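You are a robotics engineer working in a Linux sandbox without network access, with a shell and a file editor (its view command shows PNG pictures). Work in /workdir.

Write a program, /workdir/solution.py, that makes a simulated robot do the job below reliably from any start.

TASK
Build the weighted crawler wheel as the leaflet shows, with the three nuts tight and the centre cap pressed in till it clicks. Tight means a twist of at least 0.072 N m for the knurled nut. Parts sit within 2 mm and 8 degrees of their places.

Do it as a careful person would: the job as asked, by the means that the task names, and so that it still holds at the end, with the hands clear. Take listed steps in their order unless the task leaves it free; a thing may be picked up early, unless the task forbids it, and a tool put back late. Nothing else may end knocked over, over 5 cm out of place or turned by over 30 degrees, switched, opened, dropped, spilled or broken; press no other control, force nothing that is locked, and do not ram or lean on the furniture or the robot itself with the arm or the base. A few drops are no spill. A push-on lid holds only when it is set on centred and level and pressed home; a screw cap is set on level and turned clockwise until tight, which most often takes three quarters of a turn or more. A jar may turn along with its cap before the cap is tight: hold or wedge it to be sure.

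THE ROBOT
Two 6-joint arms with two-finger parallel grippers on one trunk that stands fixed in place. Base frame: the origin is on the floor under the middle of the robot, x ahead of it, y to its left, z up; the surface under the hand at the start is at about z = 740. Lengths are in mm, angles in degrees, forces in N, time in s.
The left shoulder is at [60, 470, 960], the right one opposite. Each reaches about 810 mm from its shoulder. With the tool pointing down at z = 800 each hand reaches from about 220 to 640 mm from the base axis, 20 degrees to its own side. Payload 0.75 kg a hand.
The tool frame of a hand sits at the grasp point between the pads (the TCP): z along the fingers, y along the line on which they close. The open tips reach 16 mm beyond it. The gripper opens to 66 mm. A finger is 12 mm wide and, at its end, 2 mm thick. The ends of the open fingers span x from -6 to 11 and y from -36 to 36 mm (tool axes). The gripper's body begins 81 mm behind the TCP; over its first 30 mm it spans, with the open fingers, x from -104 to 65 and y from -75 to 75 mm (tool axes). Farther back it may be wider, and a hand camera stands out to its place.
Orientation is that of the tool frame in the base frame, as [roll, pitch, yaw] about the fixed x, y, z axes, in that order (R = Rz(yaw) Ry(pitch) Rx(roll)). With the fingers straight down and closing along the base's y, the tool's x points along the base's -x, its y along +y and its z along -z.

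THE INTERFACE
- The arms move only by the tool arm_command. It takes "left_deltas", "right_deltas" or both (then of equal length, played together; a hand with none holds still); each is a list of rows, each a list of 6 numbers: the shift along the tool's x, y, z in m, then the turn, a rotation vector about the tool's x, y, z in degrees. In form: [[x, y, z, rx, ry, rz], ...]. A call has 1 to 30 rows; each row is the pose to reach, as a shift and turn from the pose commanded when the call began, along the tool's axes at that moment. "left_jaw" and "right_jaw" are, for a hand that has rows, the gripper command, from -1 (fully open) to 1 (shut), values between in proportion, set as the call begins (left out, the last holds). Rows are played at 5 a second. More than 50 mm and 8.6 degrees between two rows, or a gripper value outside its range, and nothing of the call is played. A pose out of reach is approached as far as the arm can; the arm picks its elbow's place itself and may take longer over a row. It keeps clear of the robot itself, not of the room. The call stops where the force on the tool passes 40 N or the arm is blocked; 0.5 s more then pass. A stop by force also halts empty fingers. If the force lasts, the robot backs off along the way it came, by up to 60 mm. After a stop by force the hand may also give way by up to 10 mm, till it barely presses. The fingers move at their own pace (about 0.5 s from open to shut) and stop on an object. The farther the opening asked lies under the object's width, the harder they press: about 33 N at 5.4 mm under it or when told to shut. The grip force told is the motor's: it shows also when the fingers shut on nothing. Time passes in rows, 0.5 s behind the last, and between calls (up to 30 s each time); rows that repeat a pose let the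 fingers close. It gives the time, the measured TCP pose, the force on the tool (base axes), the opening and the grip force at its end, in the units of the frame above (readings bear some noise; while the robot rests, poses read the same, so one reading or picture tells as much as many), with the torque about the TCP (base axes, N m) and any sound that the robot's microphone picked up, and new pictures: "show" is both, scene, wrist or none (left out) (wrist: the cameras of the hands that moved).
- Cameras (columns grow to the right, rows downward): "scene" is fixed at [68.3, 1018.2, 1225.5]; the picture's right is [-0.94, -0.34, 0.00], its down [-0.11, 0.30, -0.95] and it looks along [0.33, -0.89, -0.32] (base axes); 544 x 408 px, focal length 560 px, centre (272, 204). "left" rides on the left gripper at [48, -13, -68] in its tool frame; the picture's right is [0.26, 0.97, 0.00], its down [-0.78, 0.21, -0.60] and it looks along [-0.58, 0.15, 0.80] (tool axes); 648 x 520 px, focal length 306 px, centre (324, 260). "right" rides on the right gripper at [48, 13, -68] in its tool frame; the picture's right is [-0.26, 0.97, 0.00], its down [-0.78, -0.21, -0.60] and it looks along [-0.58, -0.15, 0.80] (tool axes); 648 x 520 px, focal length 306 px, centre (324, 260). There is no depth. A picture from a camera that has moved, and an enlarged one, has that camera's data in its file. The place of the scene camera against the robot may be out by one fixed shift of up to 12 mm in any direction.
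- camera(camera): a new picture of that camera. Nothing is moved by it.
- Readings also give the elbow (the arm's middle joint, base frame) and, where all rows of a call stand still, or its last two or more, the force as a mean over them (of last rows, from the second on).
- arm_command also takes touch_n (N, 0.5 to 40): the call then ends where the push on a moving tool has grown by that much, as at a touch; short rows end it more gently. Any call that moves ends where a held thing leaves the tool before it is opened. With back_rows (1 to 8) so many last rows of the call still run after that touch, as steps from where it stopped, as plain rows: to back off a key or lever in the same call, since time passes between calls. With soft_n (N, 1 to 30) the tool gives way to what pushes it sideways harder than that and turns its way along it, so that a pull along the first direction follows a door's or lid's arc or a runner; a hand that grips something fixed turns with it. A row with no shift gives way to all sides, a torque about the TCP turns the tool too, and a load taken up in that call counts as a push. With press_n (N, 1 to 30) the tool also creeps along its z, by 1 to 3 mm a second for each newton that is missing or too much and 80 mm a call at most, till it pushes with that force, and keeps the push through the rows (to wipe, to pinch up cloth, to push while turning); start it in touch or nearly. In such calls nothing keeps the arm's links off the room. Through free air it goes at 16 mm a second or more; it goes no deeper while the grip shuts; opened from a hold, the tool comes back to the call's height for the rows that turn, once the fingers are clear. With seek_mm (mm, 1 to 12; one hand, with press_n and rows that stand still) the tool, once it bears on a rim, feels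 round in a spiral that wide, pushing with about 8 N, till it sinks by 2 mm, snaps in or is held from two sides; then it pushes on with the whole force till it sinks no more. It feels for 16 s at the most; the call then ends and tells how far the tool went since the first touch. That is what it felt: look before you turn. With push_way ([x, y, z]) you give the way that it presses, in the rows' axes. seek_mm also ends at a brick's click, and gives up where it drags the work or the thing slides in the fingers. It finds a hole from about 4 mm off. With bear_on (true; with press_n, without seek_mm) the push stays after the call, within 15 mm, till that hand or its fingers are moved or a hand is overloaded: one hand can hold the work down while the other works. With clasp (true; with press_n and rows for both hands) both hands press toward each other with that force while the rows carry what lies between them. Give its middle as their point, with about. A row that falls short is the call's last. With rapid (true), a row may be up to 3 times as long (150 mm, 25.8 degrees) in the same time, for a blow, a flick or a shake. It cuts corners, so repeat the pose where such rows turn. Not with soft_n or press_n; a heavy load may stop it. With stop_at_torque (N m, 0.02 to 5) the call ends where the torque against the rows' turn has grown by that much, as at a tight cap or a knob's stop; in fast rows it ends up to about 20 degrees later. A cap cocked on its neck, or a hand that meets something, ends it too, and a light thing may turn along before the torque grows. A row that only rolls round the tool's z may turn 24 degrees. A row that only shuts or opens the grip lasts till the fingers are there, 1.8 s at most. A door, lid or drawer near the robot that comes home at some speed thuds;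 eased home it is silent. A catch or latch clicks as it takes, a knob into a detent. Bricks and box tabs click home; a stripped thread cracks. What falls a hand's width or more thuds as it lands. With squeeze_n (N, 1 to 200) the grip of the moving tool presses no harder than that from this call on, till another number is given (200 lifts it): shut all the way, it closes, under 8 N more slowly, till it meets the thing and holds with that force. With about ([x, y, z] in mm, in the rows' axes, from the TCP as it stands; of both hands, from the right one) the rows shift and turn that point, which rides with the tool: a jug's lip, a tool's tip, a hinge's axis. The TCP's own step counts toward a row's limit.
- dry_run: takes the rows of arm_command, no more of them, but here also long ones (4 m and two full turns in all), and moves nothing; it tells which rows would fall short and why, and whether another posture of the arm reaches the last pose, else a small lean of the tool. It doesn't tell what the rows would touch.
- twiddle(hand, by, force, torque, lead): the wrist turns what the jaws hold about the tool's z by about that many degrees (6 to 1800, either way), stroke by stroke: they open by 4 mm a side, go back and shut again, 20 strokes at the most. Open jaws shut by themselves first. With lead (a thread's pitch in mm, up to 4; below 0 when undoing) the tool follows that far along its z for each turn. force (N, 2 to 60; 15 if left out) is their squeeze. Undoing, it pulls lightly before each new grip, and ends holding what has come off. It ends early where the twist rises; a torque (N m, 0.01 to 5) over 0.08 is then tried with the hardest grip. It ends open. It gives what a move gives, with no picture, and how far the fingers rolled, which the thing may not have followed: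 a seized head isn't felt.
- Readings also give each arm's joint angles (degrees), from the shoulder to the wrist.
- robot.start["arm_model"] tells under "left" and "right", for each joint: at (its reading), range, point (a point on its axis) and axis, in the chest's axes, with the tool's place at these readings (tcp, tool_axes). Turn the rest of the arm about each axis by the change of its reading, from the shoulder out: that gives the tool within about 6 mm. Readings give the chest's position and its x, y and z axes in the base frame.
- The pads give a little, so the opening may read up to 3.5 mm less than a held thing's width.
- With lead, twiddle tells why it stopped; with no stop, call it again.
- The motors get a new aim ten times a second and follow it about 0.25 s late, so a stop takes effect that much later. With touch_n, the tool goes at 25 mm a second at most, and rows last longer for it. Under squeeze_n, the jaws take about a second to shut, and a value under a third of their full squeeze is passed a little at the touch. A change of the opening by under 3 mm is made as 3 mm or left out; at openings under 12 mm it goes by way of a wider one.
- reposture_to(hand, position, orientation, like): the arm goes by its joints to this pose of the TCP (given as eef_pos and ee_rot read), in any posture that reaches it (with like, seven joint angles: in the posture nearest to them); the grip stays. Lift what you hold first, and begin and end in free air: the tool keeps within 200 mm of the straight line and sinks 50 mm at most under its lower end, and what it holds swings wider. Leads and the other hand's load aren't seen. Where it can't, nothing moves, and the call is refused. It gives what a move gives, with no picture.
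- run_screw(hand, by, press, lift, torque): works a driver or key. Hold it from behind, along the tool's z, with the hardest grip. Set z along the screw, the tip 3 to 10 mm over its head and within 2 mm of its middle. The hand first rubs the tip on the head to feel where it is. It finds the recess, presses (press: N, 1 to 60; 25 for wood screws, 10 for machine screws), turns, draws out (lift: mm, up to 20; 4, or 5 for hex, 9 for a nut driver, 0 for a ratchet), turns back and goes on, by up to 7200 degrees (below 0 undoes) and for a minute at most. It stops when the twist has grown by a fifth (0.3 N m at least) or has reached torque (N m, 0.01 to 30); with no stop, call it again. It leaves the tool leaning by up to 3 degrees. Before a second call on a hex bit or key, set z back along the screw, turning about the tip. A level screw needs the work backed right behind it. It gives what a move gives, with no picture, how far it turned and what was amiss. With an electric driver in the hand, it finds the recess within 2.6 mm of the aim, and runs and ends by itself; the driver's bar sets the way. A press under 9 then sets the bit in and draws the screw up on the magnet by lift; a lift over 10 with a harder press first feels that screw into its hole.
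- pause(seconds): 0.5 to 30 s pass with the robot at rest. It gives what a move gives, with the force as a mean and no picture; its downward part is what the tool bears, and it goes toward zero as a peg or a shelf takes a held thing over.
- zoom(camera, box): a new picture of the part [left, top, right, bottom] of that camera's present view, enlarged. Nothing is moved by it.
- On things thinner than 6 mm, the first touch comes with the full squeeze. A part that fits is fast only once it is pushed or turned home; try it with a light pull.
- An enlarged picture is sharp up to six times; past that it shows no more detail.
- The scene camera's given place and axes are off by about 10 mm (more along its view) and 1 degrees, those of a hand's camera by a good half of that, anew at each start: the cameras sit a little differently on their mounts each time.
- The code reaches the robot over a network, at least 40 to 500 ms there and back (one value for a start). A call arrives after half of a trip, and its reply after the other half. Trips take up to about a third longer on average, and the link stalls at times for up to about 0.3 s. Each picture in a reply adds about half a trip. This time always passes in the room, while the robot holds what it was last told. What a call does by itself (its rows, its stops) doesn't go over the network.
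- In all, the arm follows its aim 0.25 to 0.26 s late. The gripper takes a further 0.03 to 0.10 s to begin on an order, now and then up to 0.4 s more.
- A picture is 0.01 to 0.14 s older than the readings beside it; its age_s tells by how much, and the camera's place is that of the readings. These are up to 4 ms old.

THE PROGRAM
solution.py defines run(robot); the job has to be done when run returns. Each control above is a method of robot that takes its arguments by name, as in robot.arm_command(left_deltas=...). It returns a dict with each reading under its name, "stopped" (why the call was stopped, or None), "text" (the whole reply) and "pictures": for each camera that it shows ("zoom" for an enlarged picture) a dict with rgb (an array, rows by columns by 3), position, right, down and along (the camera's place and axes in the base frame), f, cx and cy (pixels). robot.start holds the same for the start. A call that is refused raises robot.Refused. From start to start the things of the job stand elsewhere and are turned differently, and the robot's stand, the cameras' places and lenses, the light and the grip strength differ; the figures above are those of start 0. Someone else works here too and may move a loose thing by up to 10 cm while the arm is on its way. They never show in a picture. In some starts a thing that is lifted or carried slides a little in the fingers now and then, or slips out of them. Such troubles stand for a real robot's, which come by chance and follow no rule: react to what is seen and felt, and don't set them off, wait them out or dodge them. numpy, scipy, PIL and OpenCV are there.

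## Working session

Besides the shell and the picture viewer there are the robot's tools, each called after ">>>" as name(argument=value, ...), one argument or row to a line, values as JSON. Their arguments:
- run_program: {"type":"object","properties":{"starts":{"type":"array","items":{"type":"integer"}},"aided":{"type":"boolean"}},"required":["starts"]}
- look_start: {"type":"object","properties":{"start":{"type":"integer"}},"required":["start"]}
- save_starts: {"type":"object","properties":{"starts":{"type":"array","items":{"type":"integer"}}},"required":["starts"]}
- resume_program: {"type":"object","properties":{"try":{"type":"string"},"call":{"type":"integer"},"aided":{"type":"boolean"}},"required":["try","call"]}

Start 0 reads:
clock: 0.0
left_eef_pos: [284.0, 48.6, 1078.8]
left_ee_rot: [179.2, -0.6, 179.7]
left_ft_force: [-0.8, -0.4, 0.8]
left_moment: [0.05, 0.01, -0.03]
left_opening: 65.9
left_gripper_force: 0.1
left_joint angles: [61.9, 27.5, 0.0, 47.0, 0.2, 106.4, 61.7]
left_elbow: [149.9, 301.0, 1198.9]
right_eef_pos: [379.2, -336.8, 1040.2]
right_ee_rot: [-179.7, -0.7, -179.9]
right_ft_force: [-1.1, -0.7, 0.2]
right_moment: [0.01, 0.03, -0.02]
right_opening: 65.9
right_gripper_force: 0.1
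right_joint angles: [22.6, -2.0, 0.0, 96.2, 0.0, 86.6, 22.5]
right_elbow: [105.1, -451.0, 1262.0]
chest position: [-0.1, -0.2, 960.2]
chest axes: [[1.0, 0.0, 0.0], [0.0, 1.0, 0.0], [0.0, 0.0, 1.0]]
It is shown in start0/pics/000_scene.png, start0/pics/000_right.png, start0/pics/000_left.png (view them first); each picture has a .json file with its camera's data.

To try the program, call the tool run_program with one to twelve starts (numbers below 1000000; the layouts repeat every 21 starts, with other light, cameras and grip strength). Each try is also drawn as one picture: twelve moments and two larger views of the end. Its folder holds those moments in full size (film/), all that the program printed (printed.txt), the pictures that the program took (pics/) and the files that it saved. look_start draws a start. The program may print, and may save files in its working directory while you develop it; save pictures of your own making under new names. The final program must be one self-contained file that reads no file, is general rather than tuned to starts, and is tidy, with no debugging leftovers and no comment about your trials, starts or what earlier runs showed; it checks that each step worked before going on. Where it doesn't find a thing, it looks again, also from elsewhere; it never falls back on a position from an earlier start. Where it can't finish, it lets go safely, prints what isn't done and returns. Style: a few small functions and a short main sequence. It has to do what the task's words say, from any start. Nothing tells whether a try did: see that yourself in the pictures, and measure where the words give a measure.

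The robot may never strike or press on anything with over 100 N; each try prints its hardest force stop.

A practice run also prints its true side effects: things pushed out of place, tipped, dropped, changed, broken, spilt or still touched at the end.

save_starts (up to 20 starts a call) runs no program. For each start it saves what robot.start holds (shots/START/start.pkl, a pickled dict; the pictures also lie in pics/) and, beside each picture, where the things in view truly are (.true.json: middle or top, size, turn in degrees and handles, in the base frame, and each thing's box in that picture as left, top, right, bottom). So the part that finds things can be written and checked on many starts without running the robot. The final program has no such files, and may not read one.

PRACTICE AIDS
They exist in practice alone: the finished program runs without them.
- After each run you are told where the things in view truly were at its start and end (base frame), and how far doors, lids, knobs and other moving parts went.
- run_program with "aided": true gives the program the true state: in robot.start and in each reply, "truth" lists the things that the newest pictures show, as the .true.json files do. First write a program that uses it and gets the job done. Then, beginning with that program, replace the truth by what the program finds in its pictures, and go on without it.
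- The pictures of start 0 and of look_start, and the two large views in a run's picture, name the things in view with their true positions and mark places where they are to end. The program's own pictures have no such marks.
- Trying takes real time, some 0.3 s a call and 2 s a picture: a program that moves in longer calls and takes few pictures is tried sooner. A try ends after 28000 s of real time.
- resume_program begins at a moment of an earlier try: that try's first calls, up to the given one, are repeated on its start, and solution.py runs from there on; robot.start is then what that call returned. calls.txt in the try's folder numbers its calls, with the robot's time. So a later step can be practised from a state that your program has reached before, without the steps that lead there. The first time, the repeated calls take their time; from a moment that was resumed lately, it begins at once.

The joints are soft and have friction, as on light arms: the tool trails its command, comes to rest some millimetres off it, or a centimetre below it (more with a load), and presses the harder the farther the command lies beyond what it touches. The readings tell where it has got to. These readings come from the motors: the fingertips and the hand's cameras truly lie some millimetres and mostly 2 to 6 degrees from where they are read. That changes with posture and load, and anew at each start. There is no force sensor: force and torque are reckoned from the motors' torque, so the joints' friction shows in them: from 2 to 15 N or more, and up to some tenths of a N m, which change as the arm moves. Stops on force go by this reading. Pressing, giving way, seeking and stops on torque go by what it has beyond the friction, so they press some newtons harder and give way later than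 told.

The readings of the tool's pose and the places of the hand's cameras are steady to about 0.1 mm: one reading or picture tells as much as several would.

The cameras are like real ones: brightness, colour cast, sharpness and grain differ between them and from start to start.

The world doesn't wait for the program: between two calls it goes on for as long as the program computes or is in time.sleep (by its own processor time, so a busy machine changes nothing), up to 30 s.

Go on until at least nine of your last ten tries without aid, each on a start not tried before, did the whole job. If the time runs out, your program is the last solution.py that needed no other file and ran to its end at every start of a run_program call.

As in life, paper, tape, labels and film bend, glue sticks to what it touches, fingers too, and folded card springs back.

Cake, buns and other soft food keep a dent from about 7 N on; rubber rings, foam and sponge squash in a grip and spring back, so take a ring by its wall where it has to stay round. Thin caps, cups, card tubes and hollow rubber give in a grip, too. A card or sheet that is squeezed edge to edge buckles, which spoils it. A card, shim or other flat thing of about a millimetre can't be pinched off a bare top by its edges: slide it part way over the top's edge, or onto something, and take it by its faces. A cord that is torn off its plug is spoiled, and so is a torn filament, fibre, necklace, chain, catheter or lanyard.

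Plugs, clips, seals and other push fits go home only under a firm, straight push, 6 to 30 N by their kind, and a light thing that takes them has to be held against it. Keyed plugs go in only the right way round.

```bash
cd /workdir; ls -laR . | head -50; cat start0/pics/*.json; nproc; free -g; python3 -c "import numpy, scipy, cv2, PIL; print(numpy.__version__, scipy.__version__, cv2.__version__, PIL.__version__)"
```

```text
.:
total 16
drwxr-xr-x  4 agent agent 4096 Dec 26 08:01 .
drwxr-xr-x 22 root  root  4096 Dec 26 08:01 ..
drwxr-xr-x  2 agent agent 4096 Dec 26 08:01 pics
drwxr-xr-x  3 agent agent 4096 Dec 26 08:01 start0

./pics:
total 8
drwxr-xr-x 2 agent agent 4096 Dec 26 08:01 .
drwxr-xr-x 4 agent agent 4096 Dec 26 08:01 ..

./start0:
total 12
drwxr-xr-x 3 agent agent 4096 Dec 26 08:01 .
drwxr-xr-x 4 agent agent 4096 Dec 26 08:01 ..
drwxr-xr-x 2 agent agent 4096 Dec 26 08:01 pics

./start0/pics:
total 1276
drwxr-xr-x 2 agent agent   4096 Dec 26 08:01 .
drwxr-xr-x 3 agent agent   4096 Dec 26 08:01 ..
-rw-r--r-- 1 agent agent    194 Jan  1  1970 000_left.json
-rw-r--r-- 1 agent agent 502077 Jan  1  1970 000_left.png
-rw-r--r-- 1 agent agent    196 Jan  1  1970 000_right.json
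-rw-r--r-- 1 agent agent 399014 Jan  1  1970 000_right.png
-rw-r--r-- 1 agent agent    195 Jan  1  1970 000_scene.json
-rw-r--r-- 1 agent agent 377312 Jan  1  1970 000_scene.png
{"position": [236.9, 35.1, 1146.6], "right": [-0.2519, 0.9677, 0.0156], "down": [0.7819, 0.194, 0.5924], "along": [0.5702, 0.1615, -0.8055], "f": 306.3, "cx": 324.0, "cy": 260.0, "age_s": 0.019}{"position": [331.9, -323.9, 1108.2], "right": [0.2536, 0.9673, -0.0075], "down": [0.783, -0.2008, 0.5888], "along": [0.568, -0.1551, -0.8083], "f": 306.3, "cx": 324.0, "cy": 260.0, "age_s": 0.02}{"position": [68.3, 1018.2, 1225.5], "right": [-0.9392, -0.3435, 0.0], "down": [-0.1083, 0.2961, -0.949], "along": [0.326, -0.8913, -0.3153], "f": 560.5, "cx": 272.0, "cy": 204.0, "age_s": 0.112}2
               total        used        free      shared  buff/cache   available
Mem:               3           0           3           0           0           3
Swap:              0           0           0
2.3.5 1.16.1 4.12.0 12.3.0
```

View /workdir/start0/pics/000_scene.png

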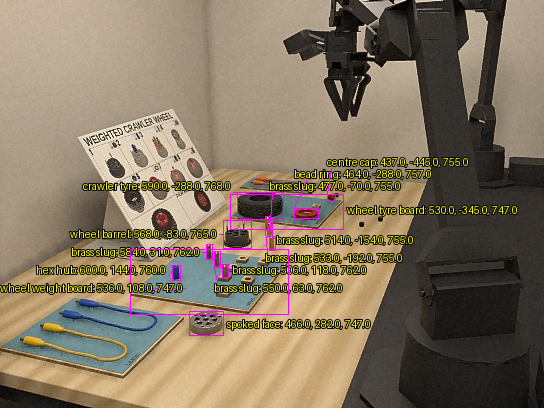

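View /workdir/start0/pics/000_right.png

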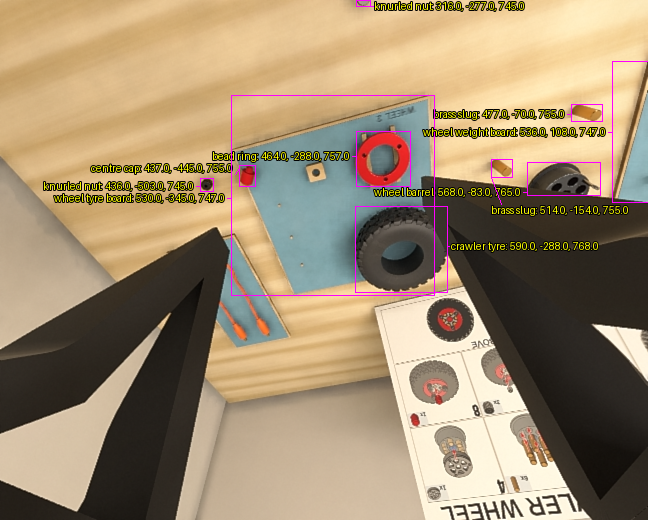

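View /workdir/start0/pics/000_left.png

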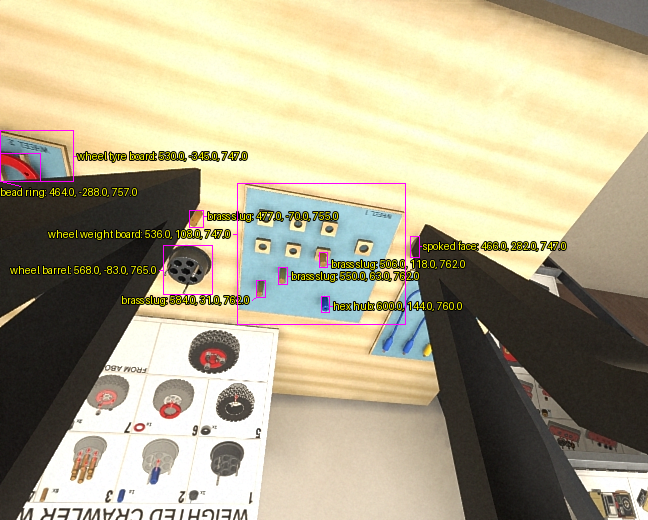

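>>> save_starts(
  starts=[0,1,2,3,4,5,6,7,8,9,10],
)

```text
shots/0: start.pkl, pics/000_scene.true.json, pics/000_right.true.json, pics/000_left.true.json
shots/1: start.pkl, pics/000_scene.true.json, pics/000_right.true.json, pics/000_left.true.json
shots/2: start.pkl, pics/000_scene.true.json, pics/000_right.true.json, pics/000_left.true.json
shots/3: start.pkl, pics/000_scene.true.json, pics/000_right.true.json, pics/000_left.true.json
shots/4: start.pkl, pics/000_scene.true.json, pics/000_right.true.json, pics/000_left.true.json
shots/5: start.pkl, pics/000_scene.true.json, pics/000_right.true.json, pics/000_left.true.json
shots/6: start.pkl, pics/000_scene.true.json, pics/000_right.true.json, pics/000_left.true.json
shots/7: start.pkl, pics/000_scene.true.json, pics/000_right.true.json, pics/000_left.true.json
shots/8: start.pkl, pics/000_scene.true.json, pics/000_right.true.json, pics/000_left.true.json
shots/9: start.pkl, pics/000_scene.true.json, pics/000_right.true.json, pics/000_left.true.json
shots/10: start.pkl, pics/000_scene.true.json, pics/000_right.true.json, pics/000_left.true.json
```

>>> look_start(
  start=1,
)

```text
clock: 0.0
left_eef_pos: [336.5, 105.0, 976.8]
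left_ee_rot: [179.3, -0.5, 179.8]
left_ft_force: [-0.6, 0.3, 0.3]
left_moment: [-0.01, -0.04, 0.01]
left_opening: 66.0
left_gripper_force: 0.0
left_joint angles: [52.9, 21.2, 0.0, 76.8, 0.0, 82.9, 52.6]
left_elbow: [159.0, 338.9, 1218.1]
right_eef_pos: [352.5, -223.7, 1056.9]
right_ee_rot: [-179.4, -0.7, -179.9]
right_ft_force: [-1.0, 0.6, -0.3]
right_moment: [0.02, -0.01, -0.01]
right_opening: 66.0
right_gripper_force: 0.2
right_joint angles: [40.1, 5.0, 0.0, 84.5, 0.0, 91.5, 40.0]
right_elbow: [124.9, -415.0, 1253.9]
chest position: [0.1, 0.0, 960.1]
chest axes: [[1.0, 0.0004, 0.0], [-0.0004, 1.0, 0.0], [0.0, 0.0, 1.0]]
pictures: runs/002_start1/pics/000_scene.png, runs/002_start1/pics/000_right.png, runs/002_start1/pics/000_left.png
```

>>> save_starts(
  starts=[11,12,13,14,15,16,17,18,19,20],
)

```text
shots/11: start.pkl, pics/000_scene.true.json, pics/000_right.true.json, pics/000_left.true.json
shots/12: start.pkl, pics/000_scene.true.json, pics/000_right.true.json, pics/000_left.true.json
shots/13: start.pkl, pics/000_scene.true.json, pics/000_right.true.json, pics/000_left.true.json
shots/14: start.pkl, pics/000_scene.true.json, pics/000_right.true.json, pics/000_left.true.json
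shots/15: start.pkl, pics/000_scene.true.json, pics/000_right.true.json, pics/000_left.true.json
shots/16: start.pkl, pics/000_scene.true.json, pics/000_right.true.json, pics/000_left.true.json
shots/17: start.pkl, pics/000_scene.true.json, pics/000_right.true.json, pics/000_left.true.json
shots/18: start.pkl, pics/000_scene.true.json, pics/000_right.true.json, pics/000_left.true.json
shots/19: start.pkl, pics/000_scene.true.json, pics/000_right.true.json, pics/000_left.true.json
shots/20: start.pkl, pics/000_scene.true.json, pics/000_right.true.json, pics/000_left.true.json
```

```bash
cd /workdir; ls -R shots/0 runs; cat shots/0/pics/000_scene.true.json; echo; cat shots/0/pics/000_right.true.json; python3 -c "
import pickle
s=pickle.load(open('shots/0/start.pkl','rb'))
for k,v in s.items():
    if k!='pictures': print(k, v)
"
```

```text
runs:
002_start1

runs/002_start1:
pics

runs/002_start1/pics:
000_left.json
000_left.png
000_right.json
000_right.png
000_scene.json
000_scene.png

shots/0:
pics
start.pkl

shots/0/pics:
000_left.json
000_left.png
000_left.true.json
000_right.json
000_right.png
000_right.true.json
000_scene.json
000_scene.png
000_scene.true.json
{"time_s": 0.0, "things": [{"name": "wheel barrel", "centre": [568.0, -83.0, 765.0], "size": [64.0, 64.0, 51.0], "yaw": -81.0, "tilt": 0, "foot_top_z": [740.0, 791.0], "box": [223, 220, 251, 248]}, {"name": "brass slug", "centre": [506.0, 118.0, 762.0], "size": [11.0, 11.0, 31.0], "yaw": -89.0, "tilt": 0, "foot_top_z": [747.0, 778.0], "box": [222, 264, 228, 277]}, {"name": "brass slug", "centre": [533.0, -192.0, 755.0], "size": [11.0, 11.0, 31.0], "yaw": 91.0, "tilt": 0, "foot_top_z": [740.0, 771.0], "box": [265, 216, 270, 230]}, {"name": "brass slug", "centre": [550.0, 63.0, 762.0], "size": [11.0, 11.0, 31.0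], "yaw": 147.0, "tilt": 0, "foot_top_z": [747.0, 778.0], "box": [214, 251, 220, 267]}, {"name": "brass slug", "centre": [514.0, -154.0, 755.0], "size": [11.0, 11.0, 31.0], "yaw": 52.0, "tilt": 0, "foot_top_z": [740.0, 771.0], "box": [267, 222, 272, 236]}, {"name": "brass slug", "centre": [584.0, 31.0, 762.0], "size": [11.0, 11.0, 31.0], "yaw": 30.0, "tilt": 0, "foot_top_z": [747.0, 778.0], "box": [206, 244, 212, 259]}, {"name": "brass slug", "centre": [477.0, -70.0, 755.0], "size": [11.0, 11.0, 31.0], "yaw": -99.0, "tilt": 0, "foot_top_z": [740.0, 771.0], "box": [269, 236, 275, 250]}, {"name": "hex hub", "centre": [600.0, 144.0, 760.0], "size": [12.0, 14.0, 26.0], "yaw": 173.0, "tilt": 0, "foot_top_z": [747.0, 773.0], "box": [172, 265, 180, 280]}, {"name": "spoked face", "centre": [466.0, 282.0, 747.0], "size": [55.0, 55.0, 14.0], "yaw": -108.0, "tilt": 0, "foot_top_z": [740.0, 754.0], "box": [189, 311, 223, 335]}, {"name": "crawler tyre", "centre": [590.0, -288.0, 768.0], "size": [120.0, 120.0, 42.0], "yaw": -86.0, "tilt": 0, "foot_top_z": [747.0, 789.0], "box": [237, 192, 283, 219]}, {"name": "bead ring", "centre": [464.0, -288.0, 757.0], "size": [62.0, 62.0, 6.0], "yaw": -92.0, "tilt": 0, "foot_top_z": [754.0, 760.0], "box": [294, 208, 318, 218]}, {"name": "knurled nut", "centre": [436.0, -503.0, 745.0], "size": [13.0, 13.0, 11.0], "yaw": 152.0, "tilt": 0, "foot_top_z": [740.0, 751.0]}, {"name": "knurled nut", "centre": [316.0, -277.0, 745.0], "size": [13.0, 13.0, 11.0], "yaw": 169.0, "tilt": 0, "foot_top_z": [740.0, 751.0]}, {"name": "centre cap", "centre": [437.0, -445.0, 755.0], "size": [16.0, 16.0, 22.0], "yaw": 78.0, "tilt": 90, "foot_top_z": [747.0, 763.0], "box": [327, 194, 335, 201]}, {"name": "wheel tyre board", "centre": [530.0, -345.0, 747.0], "size": [230.0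, 240.0, 15.0], "yaw": -92.0, "tilt": 0, "foot_top_z": [740.0, 755.0], "box": [230, 194, 343, 229]}, {"name": "wheel weight board", "centre": [536.0, 108.0, 747.0], "size": [230.0, 240.0, 15.0], "yaw": -89.0, "tilt": 0, "foot_top_z": [740.0, 755.0], "box": [130, 249, 288, 314]}]}
{"time_s": 0.0, "things": [{"name": "wheel barrel", "centre": [568.0, -83.0, 765.0], "size": [64.0, 64.0, 51.0], "yaw": -81.0, "tilt": 0, "foot_top_z": [740.0, 791.0], "box": [527, 162, 600, 195]}, {"name": "brass slug", "centre": [506.0, 118.0, 762.0], "size": [11.0, 11.0, 31.0], "yaw": -89.0, "tilt": 0, "foot_top_z": [747.0, 778.0]}, {"name": "brass slug", "centre": [533.0, -192.0, 755.0], "size": [11.0, 11.0, 31.0], "yaw": 91.0, "tilt": 0, "foot_top_z": [740.0, 771.0]}, {"name": "brass slug", "centre": [550.0, 63.0, 762.0], "size": [11.0, 11.0, 31.0], "yaw": 147.0, "tilt": 0, "foot_top_z": [747.0, 778.0]}, {"name": "brass slug", "centre": [514.0, -154.0, 755.0], "size": [11.0, 11.0, 31.0], "yaw": 52.0, "tilt": 0, "foot_top_z": [740.0, 771.0], "box": [491, 159, 512, 177]}, {"name": "brass slug", "centre": [584.0, 31.0, 762.0], "size": [11.0, 11.0, 31.0], "yaw": 30.0, "tilt": 0, "foot_top_z": [747.0, 778.0]}, {"name": "brass slug", "centre": [477.0, -70.0, 755.0], "size": [11.0, 11.0, 31.0], "yaw": -99.0, "tilt": 0, "foot_top_z": [740.0, 771.0], "box": [571, 104, 602, 121]}, {"name": "hex hub", "centre": [600.0, 144.0, 760.0], "size": [12.0, 14.0, 26.0], "yaw": 173.0, "tilt": 0, "foot_top_z": [747.0, 773.0]}, {"name": "spoked face", "centre": [466.0, 282.0, 747.0], "size": [55.0, 55.0, 14.0], "yaw": -108.0, "tilt": 0, "foot_top_z": [740.0, 754.0]}, {"name": "crawler tyre", "centre": [590.0, -288.0, 768.0], "size": [120.0, 120.0, 42.0], "yaw": -86.0, "tilt": 0, "foot_top_z": [747.0, 789.0], "box":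 [355, 206, 447, 292]}, {"name": "bead ring", "centre": [464.0, -288.0, 757.0], "size": [62.0, 62.0, 6.0], "yaw": -92.0, "tilt": 0, "foot_top_z": [754.0, 760.0], "box": [356, 131, 410, 186]}, {"name": "knurled nut", "centre": [436.0, -503.0, 745.0], "size": [13.0, 13.0, 11.0], "yaw": 152.0, "tilt": 0, "foot_top_z": [740.0, 751.0], "box": [200, 178, 213, 191]}, {"name": "knurled nut", "centre": [316.0, -277.0, 745.0], "size": [13.0, 13.0, 11.0], "yaw": 169.0, "tilt": 0, "foot_top_z": [740.0, 751.0], "box": [356, 0, 370, 6]}, {"name": "centre cap", "centre": [437.0, -445.0, 755.0], "size": [16.0, 16.0, 22.0], "yaw": 78.0, "tilt": 90, "foot_top_z": [747.0, 763.0], "box": [239, 165, 255, 186]}, {"name": "wheel tyre board", "centre": [530.0, -345.0, 747.0], "size": [230.0, 240.0, 15.0], "yaw": -92.0, "tilt": 0, "foot_top_z": [740.0, 755.0], "box": [231, 95, 434, 295]}, {"name": "wheel weight board", "centre": [536.0, 108.0, 747.0], "size": [230.0, 240.0, 15.0], "yaw": -89.0, "tilt": 0, "foot_top_z": [740.0, 755.0], "box": [612, 61, 648, 202]}]}stopped None
text clock: 0.0
left_eef_pos: [284.0, 48.6, 1078.8]
left_ee_rot: [179.2, -0.6, 179.7]
left_ft_force: [-0.8, -0.4, 0.8]
left_moment: [0.05, 0.01, -0.03]
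left_opening: 65.9
left_gripper_force: 0.1
left_joint angles: [61.9, 27.5, 0.0, 47.0, 0.2, 106.4, 61.7]
left_elbow: [149.9, 301.0, 1198.9]
right_eef_pos: [379.2, -336.8, 1040.2]
right_ee_rot: [-179.7, -0.7, -179.9]
right_ft_force: [-1.1, -0.7, 0.2]
right_moment: [0.01, 0.03, -0.02]
right_opening: 65.9
right_gripper_force: 0.1
right_joint angles: [22.6, -2.0, 0.0, 96.2, 0.0, 86.6, 22.5]
right_elbow: [105.1, -451.0, 1262.0]
chest position: [-0.1, -0.2, 960.2]
chest axes: [[1.0, 0.0, 0.0], [0.0, 1.0, 0.0], [0.0, 0.0, 1.0]]
clock 0.0
left_eef_pos [284.0, 48.6, 1078.8]
left_ee_rot [179.2, -0.6, 179.7]
left_ft_force [-0.8, -0.4, 0.8]
left_moment [0.05, 0.01, -0.03]
left_opening 65.9
left_gripper_force 0.1
left_joint angles [61.9, 27.5, 0.0, 47.0, 0.2, 106.4, 61.7]
left_elbow [149.9, 301.0, 1198.9]
right_eef_pos [379.2, -336.8, 1040.2]
right_ee_rot [-179.7, -0.7, -179.9]
right_ft_force [-1.1, -0.7, 0.2]
right_moment [0.01, 0.03, -0.02]
right_opening 65.9
right_gripper_force 0.1
right_joint angles [22.6, -2.0, 0.0, 96.2, 0.0, 86.6, 22.5]
right_elbow [105.1, -451.0, 1262.0]
chest position [-0.1, -0.2, 960.2]
chest axes [[1.0, 0.0, 0.0], [0.0, 1.0, 0.0], [0.0, 0.0, 1.0]]
arm_model {'left': {'at': [61.94, 27.53, 0.01, 47.03, 0.17, 106.4, 61.67], 'range': [[-175.0, 175.0], [-104.0, 70.0], [0.0, 0.0], [2.0, 178.0], [-175.0, 175.0], [-105.0, 126.0], [-175.0, 175.0]], 'point': [[60.0, 470.0, -48.1], [60.0, 470.0, 0.0], [60.0, 470.0, 0.0], [150.1, 301.0, 238.5], [240.7, 130.9, 291.8], [286.1, 45.9, 318.4], [285.0, 47.3, 213.7]], 'axis': [[0.0, 0.0, -1.0], [0.8825, 0.4704, 0.0], [0.0, 0.0, 0.0], [0.8825, 0.4704, 0.0], [-0.4534, 0.8506, -0.2662], [0.8828, 0.4697, -0.0028], [0.0104, -0.0135, 0.9999]], 'slides': [False, False, False, False, False, False, False], 'tcp': [284.1, 48.6, 118.7],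 'tool_axes': [[-0.9999, 0.0047, 0.0096], [0.0048, 0.9999, 0.0134], [-0.0096, 0.0135, -0.9999]]}, 'right': {'at': [22.64, -1.97, 0.0, 96.16, 0.01, 86.6, 22.49], 'range': [[-175.0, 175.0], [-104.0, 70.0], [0.0, 0.0], [2.0, 178.0], [-175.0, 175.0], [-105.0, 126.0], [-175.0, 175.0]], 'point': [[60.0, -470.0, -48.0], [60.0, -470.0, 0.0], [60.0, -470.0, 0.0], [105.4, -451.1, 301.9], [289.5, -374.3, 287.2], [381.6, -335.9, 279.9], [380.2, -336.4, 175.2]], 'axis': [[0.0, 0.0, 1.0], [-0.3849, 0.923, 0.0], [0.0, 0.0, 0.0], [-0.3849, 0.923, 0.0], [0.9205, 0.3839, -0.0732], [-0.3849, 0.923, 0.0001], [-0.0129, -0.0053, -0.9999]], 'slides': [False, False, False, False, False, False, False], 'tcp': [379.1, -336.9, 80.2], 'tool_axes': [[-0.9999, -0.0018, 0.0121], [-0.0019, 1.0, -0.0052], [-0.0121, -0.0053, -0.9999]]}}
```

View /workdir/runs/002_start1/pics/000_scene.png

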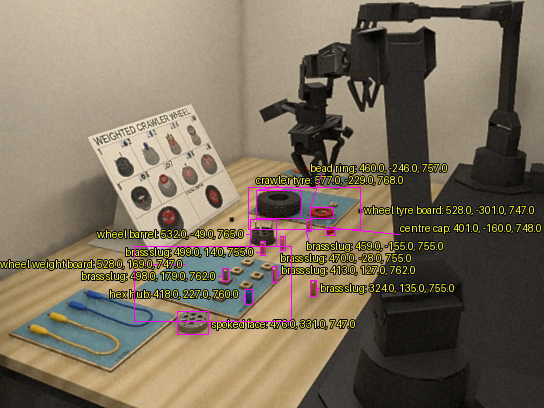

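```bash
cd /workdir; cat > tab.py <<'E'
import json,glob,pickle
for s in range(21):
    th={}
    for c in ['scene','left','right']:
        for t in json.load(open(f'shots/{s}/pics/000_{c}.true.json'))['things']:
            th[(t['name'],tuple(t['centre']))]=t
    st=pickle.load(open(f'shots/{s}/start.pkl','rb'))
    print('---',s,st['left_eef_pos'],st['right_eef_pos'],st['chest position'],[ (c,round(p['f'],1)) for c,p in st['pictures'].items()], st['pictures']['scene']['position'])
    d={}
    for (n,c),t in th.items():
        d.setdefault(n,[]).append(f"({c[0]:.0f},{c[1]:.0f},{c[2]:.0f} y{t['yaw']:.0f}"+(f" T{t['tilt']}" if t['tilt'] else '')+")")
    for n in d: print('   ',n,' '.join(d[n]))
E
python3 tab.py
```

```text
--- 0 [284.0, 48.6, 1078.8] [379.2, -336.8, 1040.2] [-0.1, -0.2, 960.2] [('scene', 560.5), ('right', 306.3), ('left', 306.3)] [  68.3 1018.2 1225.5]
    wheel barrel (568,-83,765 y-81)
    brass slug (506,118,762 y-89) (533,-192,755 y91) (550,63,762 y147) (514,-154,755 y52) (584,31,762 y30) (477,-70,755 y-99)
    hex hub (600,144,760 y173)
    spoked face (466,282,747 y-108)
    crawler tyre (590,-288,768 y-86)
    bead ring (464,-288,757 y-92)
    knurled nut (436,-503,745 y152) (316,-277,745 y169)
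    centre cap (437,-445,755 y78 T90)
    wheel tyre board (530,-345,747 y-92)
    wheel weight board (536,108,747 y-89)
--- 1 [336.5, 105.0, 976.8] [352.5, -223.7, 1056.9] [0.1, 0.0, 960.1] [('scene', 560.5), ('right', 306.3), ('left', 306.3)] [ -55.  1053.1 1310. ]
    wheel barrel (532,-49,765 y-105)
    brass slug (498,179,762 y-90) (459,-155,755 y-13) (413,127,762 y23) (470,-28,755 y-154) (324,135,755 y111) (499,14,755 y35)
    hex hub (418,227,760 y-18)
    spoked face (476,331,747 y-124)
    crawler tyre (577,-229,768 y8)
    bead ring (460,-246,757 y-90)
    knurled nut (660,-120,745 y-72) (380,-328,745 y-103)
    centre cap (401,-160,748 y-113 T90)
    wheel weight board (528,169,747 y-90)
    wheel tyre board (528,-301,747 y-90)
--- 2 [307.0, 175.8, 1086.5] [340.2, -91.2, 1024.9] [-0.0, 0.1, 959.9] [('scene', 492.2), ('right', 306.3), ('left', 306.3)] [ 183.5  830.1 1190.7]
    wheel barrel (546,-16,765 y-77)
    brass slug (498,229,762 y-90) (667,287,755 y95) (324,249,755 y26) (414,108,762 y-85) (542,272,762 y97) (390,39,755 y50)
    hex hub (541,49,753 y36)
    spoked face (397,375,747 y-180)
    crawler tyre (350,-116,761 y-2)
    bead ring (460,-196,757 y-90)
    knurled nut (461,-95,745 y79) (392,-30,745 y68) (473,31,745 y76)
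    centre cap (556,-392,748 y31 T90)
    wheel tyre board (528,-251,747 y-90)
--- 3 [313.7, 161.8, 1031.1] [334.5, -111.4, 1024.6] [0.1, -0.1, 959.9] [('scene', 541.8), ('right', 306.3), ('left', 306.3)] [ 303.4  868.1 1113.4]
    wheel barrel (556,-10,765 y-80)
    brass slug (498,229,762 y-90) (402,-6,755 y155) (382,367,755 y135) (395,-46,755 y103) (462,315,762 y-158) (425,309,762 y-177)
    hex hub (387,232,746 y83 T90)
    spoked face (588,154,754 y165)
    crawler tyre (576,-127,768 y-179)
    bead ring (464,-177,757 y-87)
    knurled nut (333,-187,745 y62)
    centre cap (350,-143,748 y-176 T90)
    wheel weight board (528,219,747 y-90)
    wheel tyre board (534,-228,747 y-87)
--- 4 [334.7, 110.1, 1029.7] [316.9, -155.1, 1041.1] [0.1, -0.0, 960.0] [('scene', 531.1), ('right', 306.3), ('left', 306.3)] [ 301.3  748.4 1240.7]
    wheel barrel (537,-3,765 y-89)
    brass slug (499,248,762 y-90) (416,82,755 y-69) (526,307,762 y-135) (513,183,762 y122) (371,-103,755 y-151) (389,221,745 y-89 T90)
    hex hub (580,166,760 y-43)
    spoked face (614,237,754 y-136)
    crawler tyre (580,-241,768 y-88)
    bead ring (465,-215,757 y-88)
    knurled nut (648,-82,745 y-133) (726,-288,745 y100) (451,-368,752 y77)
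    centre cap (498,-118,748 y-24 T90)
    wheel weight board (529,238,747 y-90)
--- 5 [349.1, 686.8, 968.2] [428.8, -276.4, 1001.4] [0.1, -0.0, 960.0] [('scene', 560.5), ('right', 306.3), ('left', 306.3)] [ -62.3  999.1 1223.8]
    wheel barrel (524,-23,765 y-103)
    brass slug (499,232,762 y-88) (625,112,762 y79) (595,173,762 y79) (598,138,762 y-52) (582,215,762 y132) (335,83,755 y-79)
    hex hub (644,218,760 y-72)
    spoked face (387,19,747 y-104)
    crawler tyre (574,-226,768 y-90)
    bead ring (460,-196,757 y-90)
    knurled nut (488,-247,752 y88) (507,-312,752 y-70) (398,-353,746 y-89 T90)
    centre cap (551,-378,748 y-94 T90)
    wheel tyre board (528,-251,747 y-90)
--- 6 [344.9, 71.9, 1036.0] [467.4, -362.3, 1011.0] [0.0, -0.0, 959.9] [('scene', 560.5), ('right', 306.3), ('left', 306.3)] [1.2000e+00 9.9760e+02 1.3563e+03]Traceback (most recent call last):
  File "/workdir/tab.py", line 11, in <module>
    d.setdefault(n,[]).append(f"({c[0]:.0f},{c[1]:.0f},{c[2]:.0f} y{t['yaw']:.0f}"+(f" T{t['tilt']}" if t['tilt'] else '')+")")
                                                                    ~^^^^^^^
KeyError: 'yaw'
```

```bash
cd /workdir; sed -i "s/t\['yaw'\]/t.get('yaw',999)/; s/if t\['tilt'\]/if t.get('tilt')/; s/for s in range(21)/for s in range(6,21)/" tab.py; python3 tab.py
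```

```text
--- 6 [344.9, 71.9, 1036.0] [467.4, -362.3, 1011.0] [0.0, -0.0, 959.9] [('scene', 560.5), ('right', 306.3), ('left', 306.3)] [1.2000e+00 9.9760e+02 1.3563e+03]
    wheel barrel (519,-8,765 y-86)
    brass slug (505,226,762 y-91) (579,158,762 y10) (624,-62,755 y-119) (479,47,755 y-82) (668,-61,755 y-173) (352,88,755 y-92)
    hex hub (579,31,753 y-19)
    spoked face (553,279,754 y158)
    crawler tyre (574,-226,768 y-90)
    bead ring (460,-196,757 y-90)
    knurled nut (455,-68,745 y119) (465,-399,745 y121)
    centre cap (608,-358,755 y-49 T90)
    wheel tyre board (528,-251,747 y-90)
    orange phase lead (603,-459,750 y999)
--- 7 [326.6, 133.3, 1028.8] [401.9, -233.8, 1007.9] [-0.1, -0.0, 959.9] [('scene', 560.5), ('right', 306.3), ('left', 306.3)] [ -47.4  939.7 1226.8]
    wheel barrel (558,-36,765 y-77)
    brass slug (498,229,762 y-90) (643,105,762 y5) (487,71,755 y-129) (434,108,762 y44) (456,34,755 y-35) (475,259,762 y78)
    hex hub (619,-57,753 y180)
    spoked face (358,134,747 y146)
    crawler tyre (554,-199,768 y-90)
    bead ring (440,-169,757 y-90)
    knurled nut (457,-437,752 y-147) (462,-283,752 y71) (415,-307,752 y1)
    centre cap (479,-79,748 y-28 T90)
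    wheel tyre board (508,-224,747 y-90)
--- 8 [334.6, 112.2, 1013.9] [329.6, -125.4, 1057.1] [0.0, 0.1, 960.1] [('scene', 532.9), ('right', 306.3), ('left', 306.3)] [ 209.2  805.1 1115.4]
    wheel barrel (543,-44,765 y-107)
    brass slug (501,214,762 y-90) (436,25,755 y-40) (451,339,745 y1 T90) (607,-67,755 y-110) (646,133,762 y-26) (428,189,762 y-125)
    hex hub (604,288,760 y-41)
    spoked face (412,106,752 y-146 T11)
    crawler tyre (577,-312,768 y0)
    bead ring (435,-189,757 y-89)
    knurled nut (455,-249,752 y91) (388,-249,752 y82) (426,-55,745 y-22)
    centre cap (386,38,748 y-22 T90)
    wheel weight board (531,204,747 y-90)
--- 9 [345.3, 69.7, 994.6] [356.0, -217.6, 986.5] [-0.0, 0.2, 959.9] [('scene', 560.5), ('right', 306.3), ('left', 306.3)] [  95.1  600.4 1173.8]
    wheel barrel (532,-68,765 y-89)
    brass slug (504,158,762 y-88) (648,-139,755 y141) (609,79,762 y155) (386,-52,755 y-137) (463,-124,755 y-37) (504,-133,755 y117)
    hex hub (527,261,760 y173)
    spoked face (586,19,751 y120 T10)
    crawler tyre (566,-295,768 y-92)
    bead ring (453,-261,757 y-92)
    knurled nut (494,-481,752 y-84) (501,-211,752 y-65) (394,-88,745 y-108)
    centre cap (606,-160,748 y-168 T90)
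    wheel tyre board (519,-319,747 y-92)
--- 10 [267.2, 110.8, 1077.3] [324.4, -138.1, 1013.8] [0.0, -0.2, 960.1] [('scene', 537.9), ('right', 306.3), ('left', 306.3)] [  23.3  730.9 1237.9]
    wheel barrel (553,1,765 y-70)
    brass slug (498,229,762 y-90) (529,295,762 y-154) (436,382,755 y-153) (557,117,762 y171) (516,-104,755 y175) (451,301,762 y-70)
    hex hub (370,132,753 y-16)
    spoked face (385,228,751 y-122 T8)
    crawler tyre (574,-226,768 y-90)
    bead ring (460,-196,757 y-90)
    knurled nut (742,-277,745 y122) (374,-408,745 y-59) (557,-78,745 y-142)
    centre cap (620,-378,748 y31 T90)
    wheel tyre board (528,-251,747 y-90)
--- 11 [372.3, 187.7, 987.1] [375.8, -181.1, 1011.4] [-0.1, 0.1, 960.0] [('scene', 560.5), ('right', 306.3), ('left', 306.3)] [ 138.1  721.1 1150.3]
    wheel barrel (562,-7,765 y-69)
    brass slug (498,229,762 y-90) (601,266,762 y-53) (408,-96,755 y123) (453,-85,755 y-67) (421,146,762 y149) (577,235,762 y-101)
    hex hub (466,67,753 y2)
    spoked face (582,158,754 y-111)
    crawler tyre (595,-142,768 y-9)
    bead ring (460,-196,757 y-90)
    knurled nut (268,-271,745 y16) (366,-86,745 y-124) (588,-290,752 y107)
    centre cap (641,-290,755 y56 T90)
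    wheel weight board (528,219,747 y-90)
--- 12 [357.5, 214.9, 1047.4] [338.6, -96.7, 1004.2] [-0.0, 0.0, 959.8] [('scene', 537.8), ('right', 306.3), ('left', 306.3)] [  37.8  714.8 1273.7]
    wheel barrel (534,-27,765 y-106)
    brass slug (498,229,762 y-90) (412,277,762 y8) (298,281,755 y25) (695,273,755 y-178) (584,53,755 y155) (317,193,755 y-71)
    hex hub (518,303,760 y9)
    spoked face (616,313,754 y65)
    crawler tyre (391,0,761 y-88)
    bead ring (462,-188,757 y-89)
    knurled nut (557,-145,752 y-43) (509,-319,752 y-176) (423,-418,745 y110)
    centre cap (377,-290,748 y59 T90)
    wheel weight board (528,219,747 y-90)
--- 13 [337.1, 103.8, 1043.6] [330.4, -255.0, 1069.0] [0.1, 0.1, 960.1] [('scene', 544.0), ('right', 306.3), ('left', 306.3)] [ 253.   817.5 1172.3]
    wheel barrel (543,-44,765 y-77)
    brass slug (508,219,762 y-91) (530,26,755 y-67) (365,50,755 y-43) (475,39,755 y38) (584,283,762 y-179) (398,189,745 y88 T90)
    hex hub (402,306,746 y85 T90)
    spoked face (615,129,754 y158)
    crawler tyre (664,-351,767 y-87 T8)
    bead ring (460,-196,757 y-90)
    knurled nut (395,-221,746 y-90 T90) (496,-298,752 y173) (566,-351,752 y153)
    centre cap (618,-110,748 y-136 T90)
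    wheel weight board (537,208,747 y-91)
--- 14 [379.7, 171.4, 992.9] [303.1, -181.9, 1081.4] [0.1, -0.1, 960.0] [('scene', 560.5), ('right', 306.3), ('left', 306.3)] [  56.4  768.3 1175.4]
    wheel barrel (538,12,765 y-89)
    brass slug (504,228,762 y-92) (455,37,755 y-113) (355,46,755 y42) (423,238,762 y-13) (488,72,755 y107) (440,305,762 y-4)
    hex hub (274,236,753 y-18)
    spoked face (619,85,752 y-79 T10)
    crawler tyre (574,-211,768 y-93)
    bead ring (461,-175,757 y-93)
    knurled nut (506,-79,745 y-155) (741,-358,745 y-96) (279,-234,745 y-33)
    centre cap (525,-363,748 y111 T90)
    wheel weight board (534,217,747 y-92)
--- 15 [339.2, 96.6, 1041.8] [375.8, -180.5, 986.7] [-0.0, 0.0, 959.9] [('scene', 502.4), ('right', 306.3), ('left', 306.3)] [ 317.3  761.4 1173.2]
    wheel barrel (530,-42,765 y-82)
    brass slug (498,179,762 y-90) (574,180,762 y-24) (324,45,755 y-116) (642,31,755 y8) (467,-66,755 y-70) (548,301,745 y-1 T90)
    hex hub (468,-120,753 y-153)
    spoked face (658,222,752 y-149 T11)
    crawler tyre (584,-239,768 y161)
    bead ring (457,-243,757 y-92)
    knurled nut (647,-89,745 y-111) (452,-296,752 y-56) (577,-119,745 y-136)
    centre cap (517,-467,750 y75 T47)
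    wheel tyre board (523,-300,747 y-92)
--- 16 [336.4, 106.3, 975.9] [357.1, -214.8, 992.3] [0.1, 0.1, 960.2] [('scene', 523.0), ('right', 306.3), ('left', 306.3)] [ 307.3  722.6 1245.7]
    wheel barrel (545,-2,765 y-80)
    brass slug (498,229,762 y-90) (486,257,762 y-60) (482,61,755 y-156) (358,254,755 y-61) (434,-72,755 y102) (530,300,762 y-87)
    hex hub (470,-27,753 y148)
    spoked face (392,185,751 y100 T10)
    crawler tyre (585,-156,768 y-106)
    bead ring (457,-195,757 y-92)
    knurled nut (707,-244,745 y-171) (445,-321,752 y33) (476,-141,752 y36)
    centre cap (668,-292,748 y-119 T90)
    wheel tyre board (523,-253,747 y-92)
--- 17 [333.6, 114.3, 1009.1] [267.0, -110.0, 1076.6] [-0.2, 0.1, 960.1] [('scene', 525.7), ('right', 306.3), ('left', 306.3)] [  32.9  721.4 1187.3]
    wheel barrel (565,8,765 y-73)
    brass slug (500,239,762 y-90) (283,169,755 y-20) (475,117,762 y-164) (606,302,762 y90) (437,46,755 y-57) (468,368,745 y180 T90)
    hex hub (390,355,753 y10)
    spoked face (608,184,754 y-77)
    crawler tyre (574,-226,768 y-90)
    bead ring (460,-196,757 y-90)
    knurled nut (370,23,745 y42) (653,-129,746 y139 T90)
    centre cap (573,-98,748 y100 T90)
    wheel weight board (530,228,747 y-90)
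    wheel tyre board (528,-251,747 y-90)
--- 18 [329.8, 125.9, 1016.8] [325.6, -135.9, 1039.2] [-0.1, 0.1, 960.2] [('scene', 560.5), ('right', 306.3), ('left', 306.3)] [ 105.   827.5 1104.8]
    wheel barrel (541,-7,765 y-85)
    brass slug (498,229,762 y-90) (603,66,755 y124) (474,11,755 y111) (588,192,762 y-48) (460,65,755 y113) (368,364,755 y-94)
    hex hub (304,114,753 y-162)
    spoked face (398,88,751 y-84 T8)
    crawler tyre (576,-231,768 y-91)
    bead ring (463,-198,757 y-91)
    knurled nut (558,-76,745 y125) (391,-64,745 y-1) (439,-269,752 y-128)
    centre cap (497,-102,748 y7 T90)
    wheel weight board (528,219,747 y-90)
--- 19 [379.9, 170.9, 990.7] [326.6, -133.2, 1013.5] [0.2, 0.3, 960.1] [('scene', 560.5), ('right', 306.3), ('left', 306.3)] [  90.3  703.6 1054.9]
    wheel barrel (528,-10,765 y-68)
    brass slug (498,229,762 y-90) (594,277,762 y24) (519,283,762 y-75) (586,107,762 y70) (471,330,762 y-106) (590,75,755 y-160)
    hex hub (583,203,760 y18)
    spoked face (445,236,754 y96)
    crawler tyre (564,-223,768 y-101)
    bead ring (458,-171,757 y-101)
    knurled nut (446,-304,752 y-150) (476,-328,752 y-37) (402,-122,746 y82 T90)
    centre cap (555,-392,748 y48 T90)
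    wheel weight board (528,219,747 y-90)
--- 20 [341.9, 87.4, 1037.4] [306.4, -176.0, 1066.9] [0.1, -0.0, 960.0] [('scene', 560.5), ('right', 306.3), ('left', 306.3)] [  56.6  603.  1238.9]
    wheel barrel (510,14,765 y-96)
    brass slug (498,229,762 y-90) (371,120,755 y-43) (503,-47,755 y147) (579,65,755 y130) (500,283,762 y170) (527,312,762 y73)
    hex hub (660,163,753 y162)
    spoked face (588,278,754 y-76)
    crawler tyre (574,-226,768 y-90)
    bead ring (460,-196,757 y-90)
    knurled nut (385,-14,745 y-20) (569,-348,752 y141) (409,-189,752 y4)
    centre cap (443,-95,748 y7 T90)
    wheel weight board (528,219,747 y-90)
```

```bash
cd /workdir; cat > solution.py <<'E'
import numpy as np
from PIL import Image
def run(robot):
    print([m for m in dir(robot) if not m.startswith('_')])
    for t in robot.start['truth']: print(t)
    for i,box in enumerate([[70,100,230,240],[75,105,165,173],[130,105,220,173],[95,155,185,223],[145,150,235,218]]):
        r=robot.zoom(camera='scene',box=box)
        p=r['pictures']['zoom']
        print(p['rgb'].shape,{k:v for k,v in p.items() if k!='rgb'})
    for box in [[60,320,290,520],[170,420,280,510],[110,420,220,510],[40,420,150,510],[180,325,290,415],[120,360,230,450],[60,360,170,450]]:
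        r=robot.zoom(camera='left',box=box)
        p=r['pictures']['zoom']
        print(p['rgb'].shape,{k:v for k,v in p.items() if k!='rgb'})
    print(r['text'])
E
```

```text
(no output)
```

>>> run_program(
  starts=[0],
  aided=true,
)

```text
start 0: the program ran to its end; ended at 9 s after 12 calls; force stops 0; side effects: none; picture: runs/004_start0/film.png
truly, at the start (base frame, mm): wheel barrel middle [568.0, -83.0, 765.0], turned -81.0 degrees; brass slug middle [506.0, 118.0, 762.0], turned -89.0 degrees; brass slug middle [533.0, -192.0, 755.0], turned 91.0 degrees; brass slug middle [550.0, 63.0, 762.0], turned 147.0 degrees; brass slug middle [514.0, -154.0, 755.0], turned 52.0 degrees; brass slug middle [584.0, 31.0, 762.0], turned 30.0 degrees; brass slug middle [477.0, -70.0, 755.0], turned -99.0 degrees; hex hub middle [600.0, 144.0, 760.0], turned 173.0 degrees; spoked face middle [466.0, 282.0, 747.0], turned -108.0 degrees; crawler tyre middle [590.0, -288.0, 768.0], turned -86.0 degrees; bead ring middle [464.0, -288.0, 757.0], turned -92.0 degrees; knurled nut middle [436.0, -503.0, 745.0], turned 152.0 degrees; knurled nut middle [316.0, -277.0, 745.0], turned 169.0 degrees; centre cap middle [437.0, -445.0, 755.0], turned 78.0 degrees; wheel tyre board middle [530.0, -345.0, 747.0], turned -92.0 degrees; wheel weight board middle [536.0, 108.0, 747.0], turned -89.0 degrees
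truly, at the end (base frame, mm): wheel barrel middle [568.0, -83.0, 765.0], turned -81.0 degrees; brass slug middle [506.0, 118.0, 762.0], turned -89.0 degrees; brass slug middle [533.0, -192.0, 755.0], turned 91.0 degrees; brass slug middle [550.0, 63.0, 762.0], turned 147.0 degrees; brass slug middle [514.0, -154.0, 755.0], turned 52.0 degrees; brass slug middle [584.0, 31.0, 762.0], turned 30.0 degrees; brass slug middle [477.0, -70.0, 755.0], turned -99.0 degrees; hex hub middle [600.0, 144.0, 760.0], turned 173.0 degrees; spoked face middle [466.0, 282.0, 747.0], turned -108.0 degrees; crawler tyre middle [590.0, -288.0, 768.0], turned -86.0 degrees; bead ring middle [464.0, -288.0, 757.0], turned -92.0 degrees; knurled nut middle [436.0, -503.0, 745.0], turned 152.0 degrees; knurled nut middle [316.0, -277.0, 745.0], turned 169.0 degrees; centre cap middle [437.0, -445.0, 755.0], turned 78.0 degrees; wheel tyre board middle [530.0, -345.0, 747.0], turned -92.0 degrees; wheel weight board middle [536.0, 108.0, 747.0], turned -89.0 degrees
: array([  68.3, 1018.2, 1225.5]), 'right': array([-0.9392, -0.3435,  0.    ]), 'down': array([-0.1083,  0.2961, -0.949 ]), 'along': array([ 0.326 , -0.8913, -0.3153]), 'f': 3362.9, 'cx': 854.0, 'cy': 594.0, 'age_s': 0.127}
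(408, 544, 3) {'position': array([  68.3, 1018.2, 1225.5]), 'right': array([-0.9392, -0.3435,  0.    ]), 'down': array([-0.1083,  0.2961, -0.949 ]), 'along': array([ 0.326 , -0.8913, -0.3153]), 'f': 3362.9, 'cx': 1064.0, 'cy': 294.0, 'age_s': 0.125}
(408, 544, 3) {'position': array([  68.3, 1018.2, 1225.5]), 'right': array([-0.9392, -0.3435,  0.    ]), 'down': array([-0.1083,  0.2961, -0.949 ]), 'along': array([ 0.326 , -0.8913, -0.3153]), 'f': 3362.9, 'cx': 764.0, 'cy': 324.0, 'age_s': 0.116}
(520, 648, 3) {'position': array([ 236.7,   35.3, 1146.9]), 'right': array([-0.2518,  0.9677,  0.0171]), 'down': array([0.7826, 0.1932, 0.5916]), 'along': array([ 0.5692,  0.1624, -0.806 ]), 'f': 796.4, 'cx': 711.4, 'cy': -156.0, 'age_s': 0.03}
(520, 648, 3) {'position': array([ 236.7,   35.3, 1147. ]), 'right': array([-0.2518,  0.9677,  0.017 ]), 'down': array([0.7827, 0.1933, 0.5916]), 'along': array([ 0.5692,  0.1623, -0.806 ]), 'f': 1769.8, 'cx': 896.0, 'cy': -924.4, 'age_s': 0.024}
(520, 648, 3) {'position': array([ 236.7,   35.3, 1147. ]), 'right': array([-0.2518,  0.9677,  0.017 ]), 'down': array([0.7827, 0.1933, 0.5916]), 'along': array([ 0.5692,  0.1623, -0.806 ]), 'f': 1769.8, 'cx': 1242.7, 'cy': -924.4, 'age_s': 0.035}
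(520, 648, 3) {'position': array([ 236.8,   35.3, 1147. ]), 'right': array([-0.2518,  0.9677,  0.017 ]), 'down': array([0.7827, 0.1933, 0.5915]), 'along': array([ 0.5691,  0.1623, -0.8061]), 'f': 1769.8, 'cx': 1647.1, 'cy': -924.4, 'age_s': 0.026}
(520, 648, 3) {'position': array([ 236.8,   35.3, 1147.1]), 'right': array([-0.2518,  0.9677,  0.0169]), 'down': array([0.7827, 0.1934, 0.5915]), 'along': array([ 0.5691,  0.1622, -0.8061]), 'f': 1769.8, 'cx': 838.2, 'cy': -375.6, 'age_s': 0.014}
(520, 648, 3) {'position': array([ 236.8,   35.3, 1147.1]), 'right': array([-0.2518,  0.9677,  0.0169]), 'down': array([0.7827, 0.1934, 0.5915]), 'along': array([ 0.5691,  0.1622, -0.8061]), 'f': 1769.8, 'cx': 1184.9, 'cy': -577.8, 'age_s': 0.044}
(520, 648, 3) {'position': array([ 236.8,   35.3, 1147.1]), 'right': array([-0.2518,  0.9677,  0.0169]), 'down': array([0.7827, 0.1934, 0.5914]), 'along': array([ 0.5691,  0.1622, -0.8061]), 'f': 1769.8, 'cx': 1531.6, 'cy': -577.8, 'age_s': 0.042}
5.78 times; it has an f, cx and cy of its own
```

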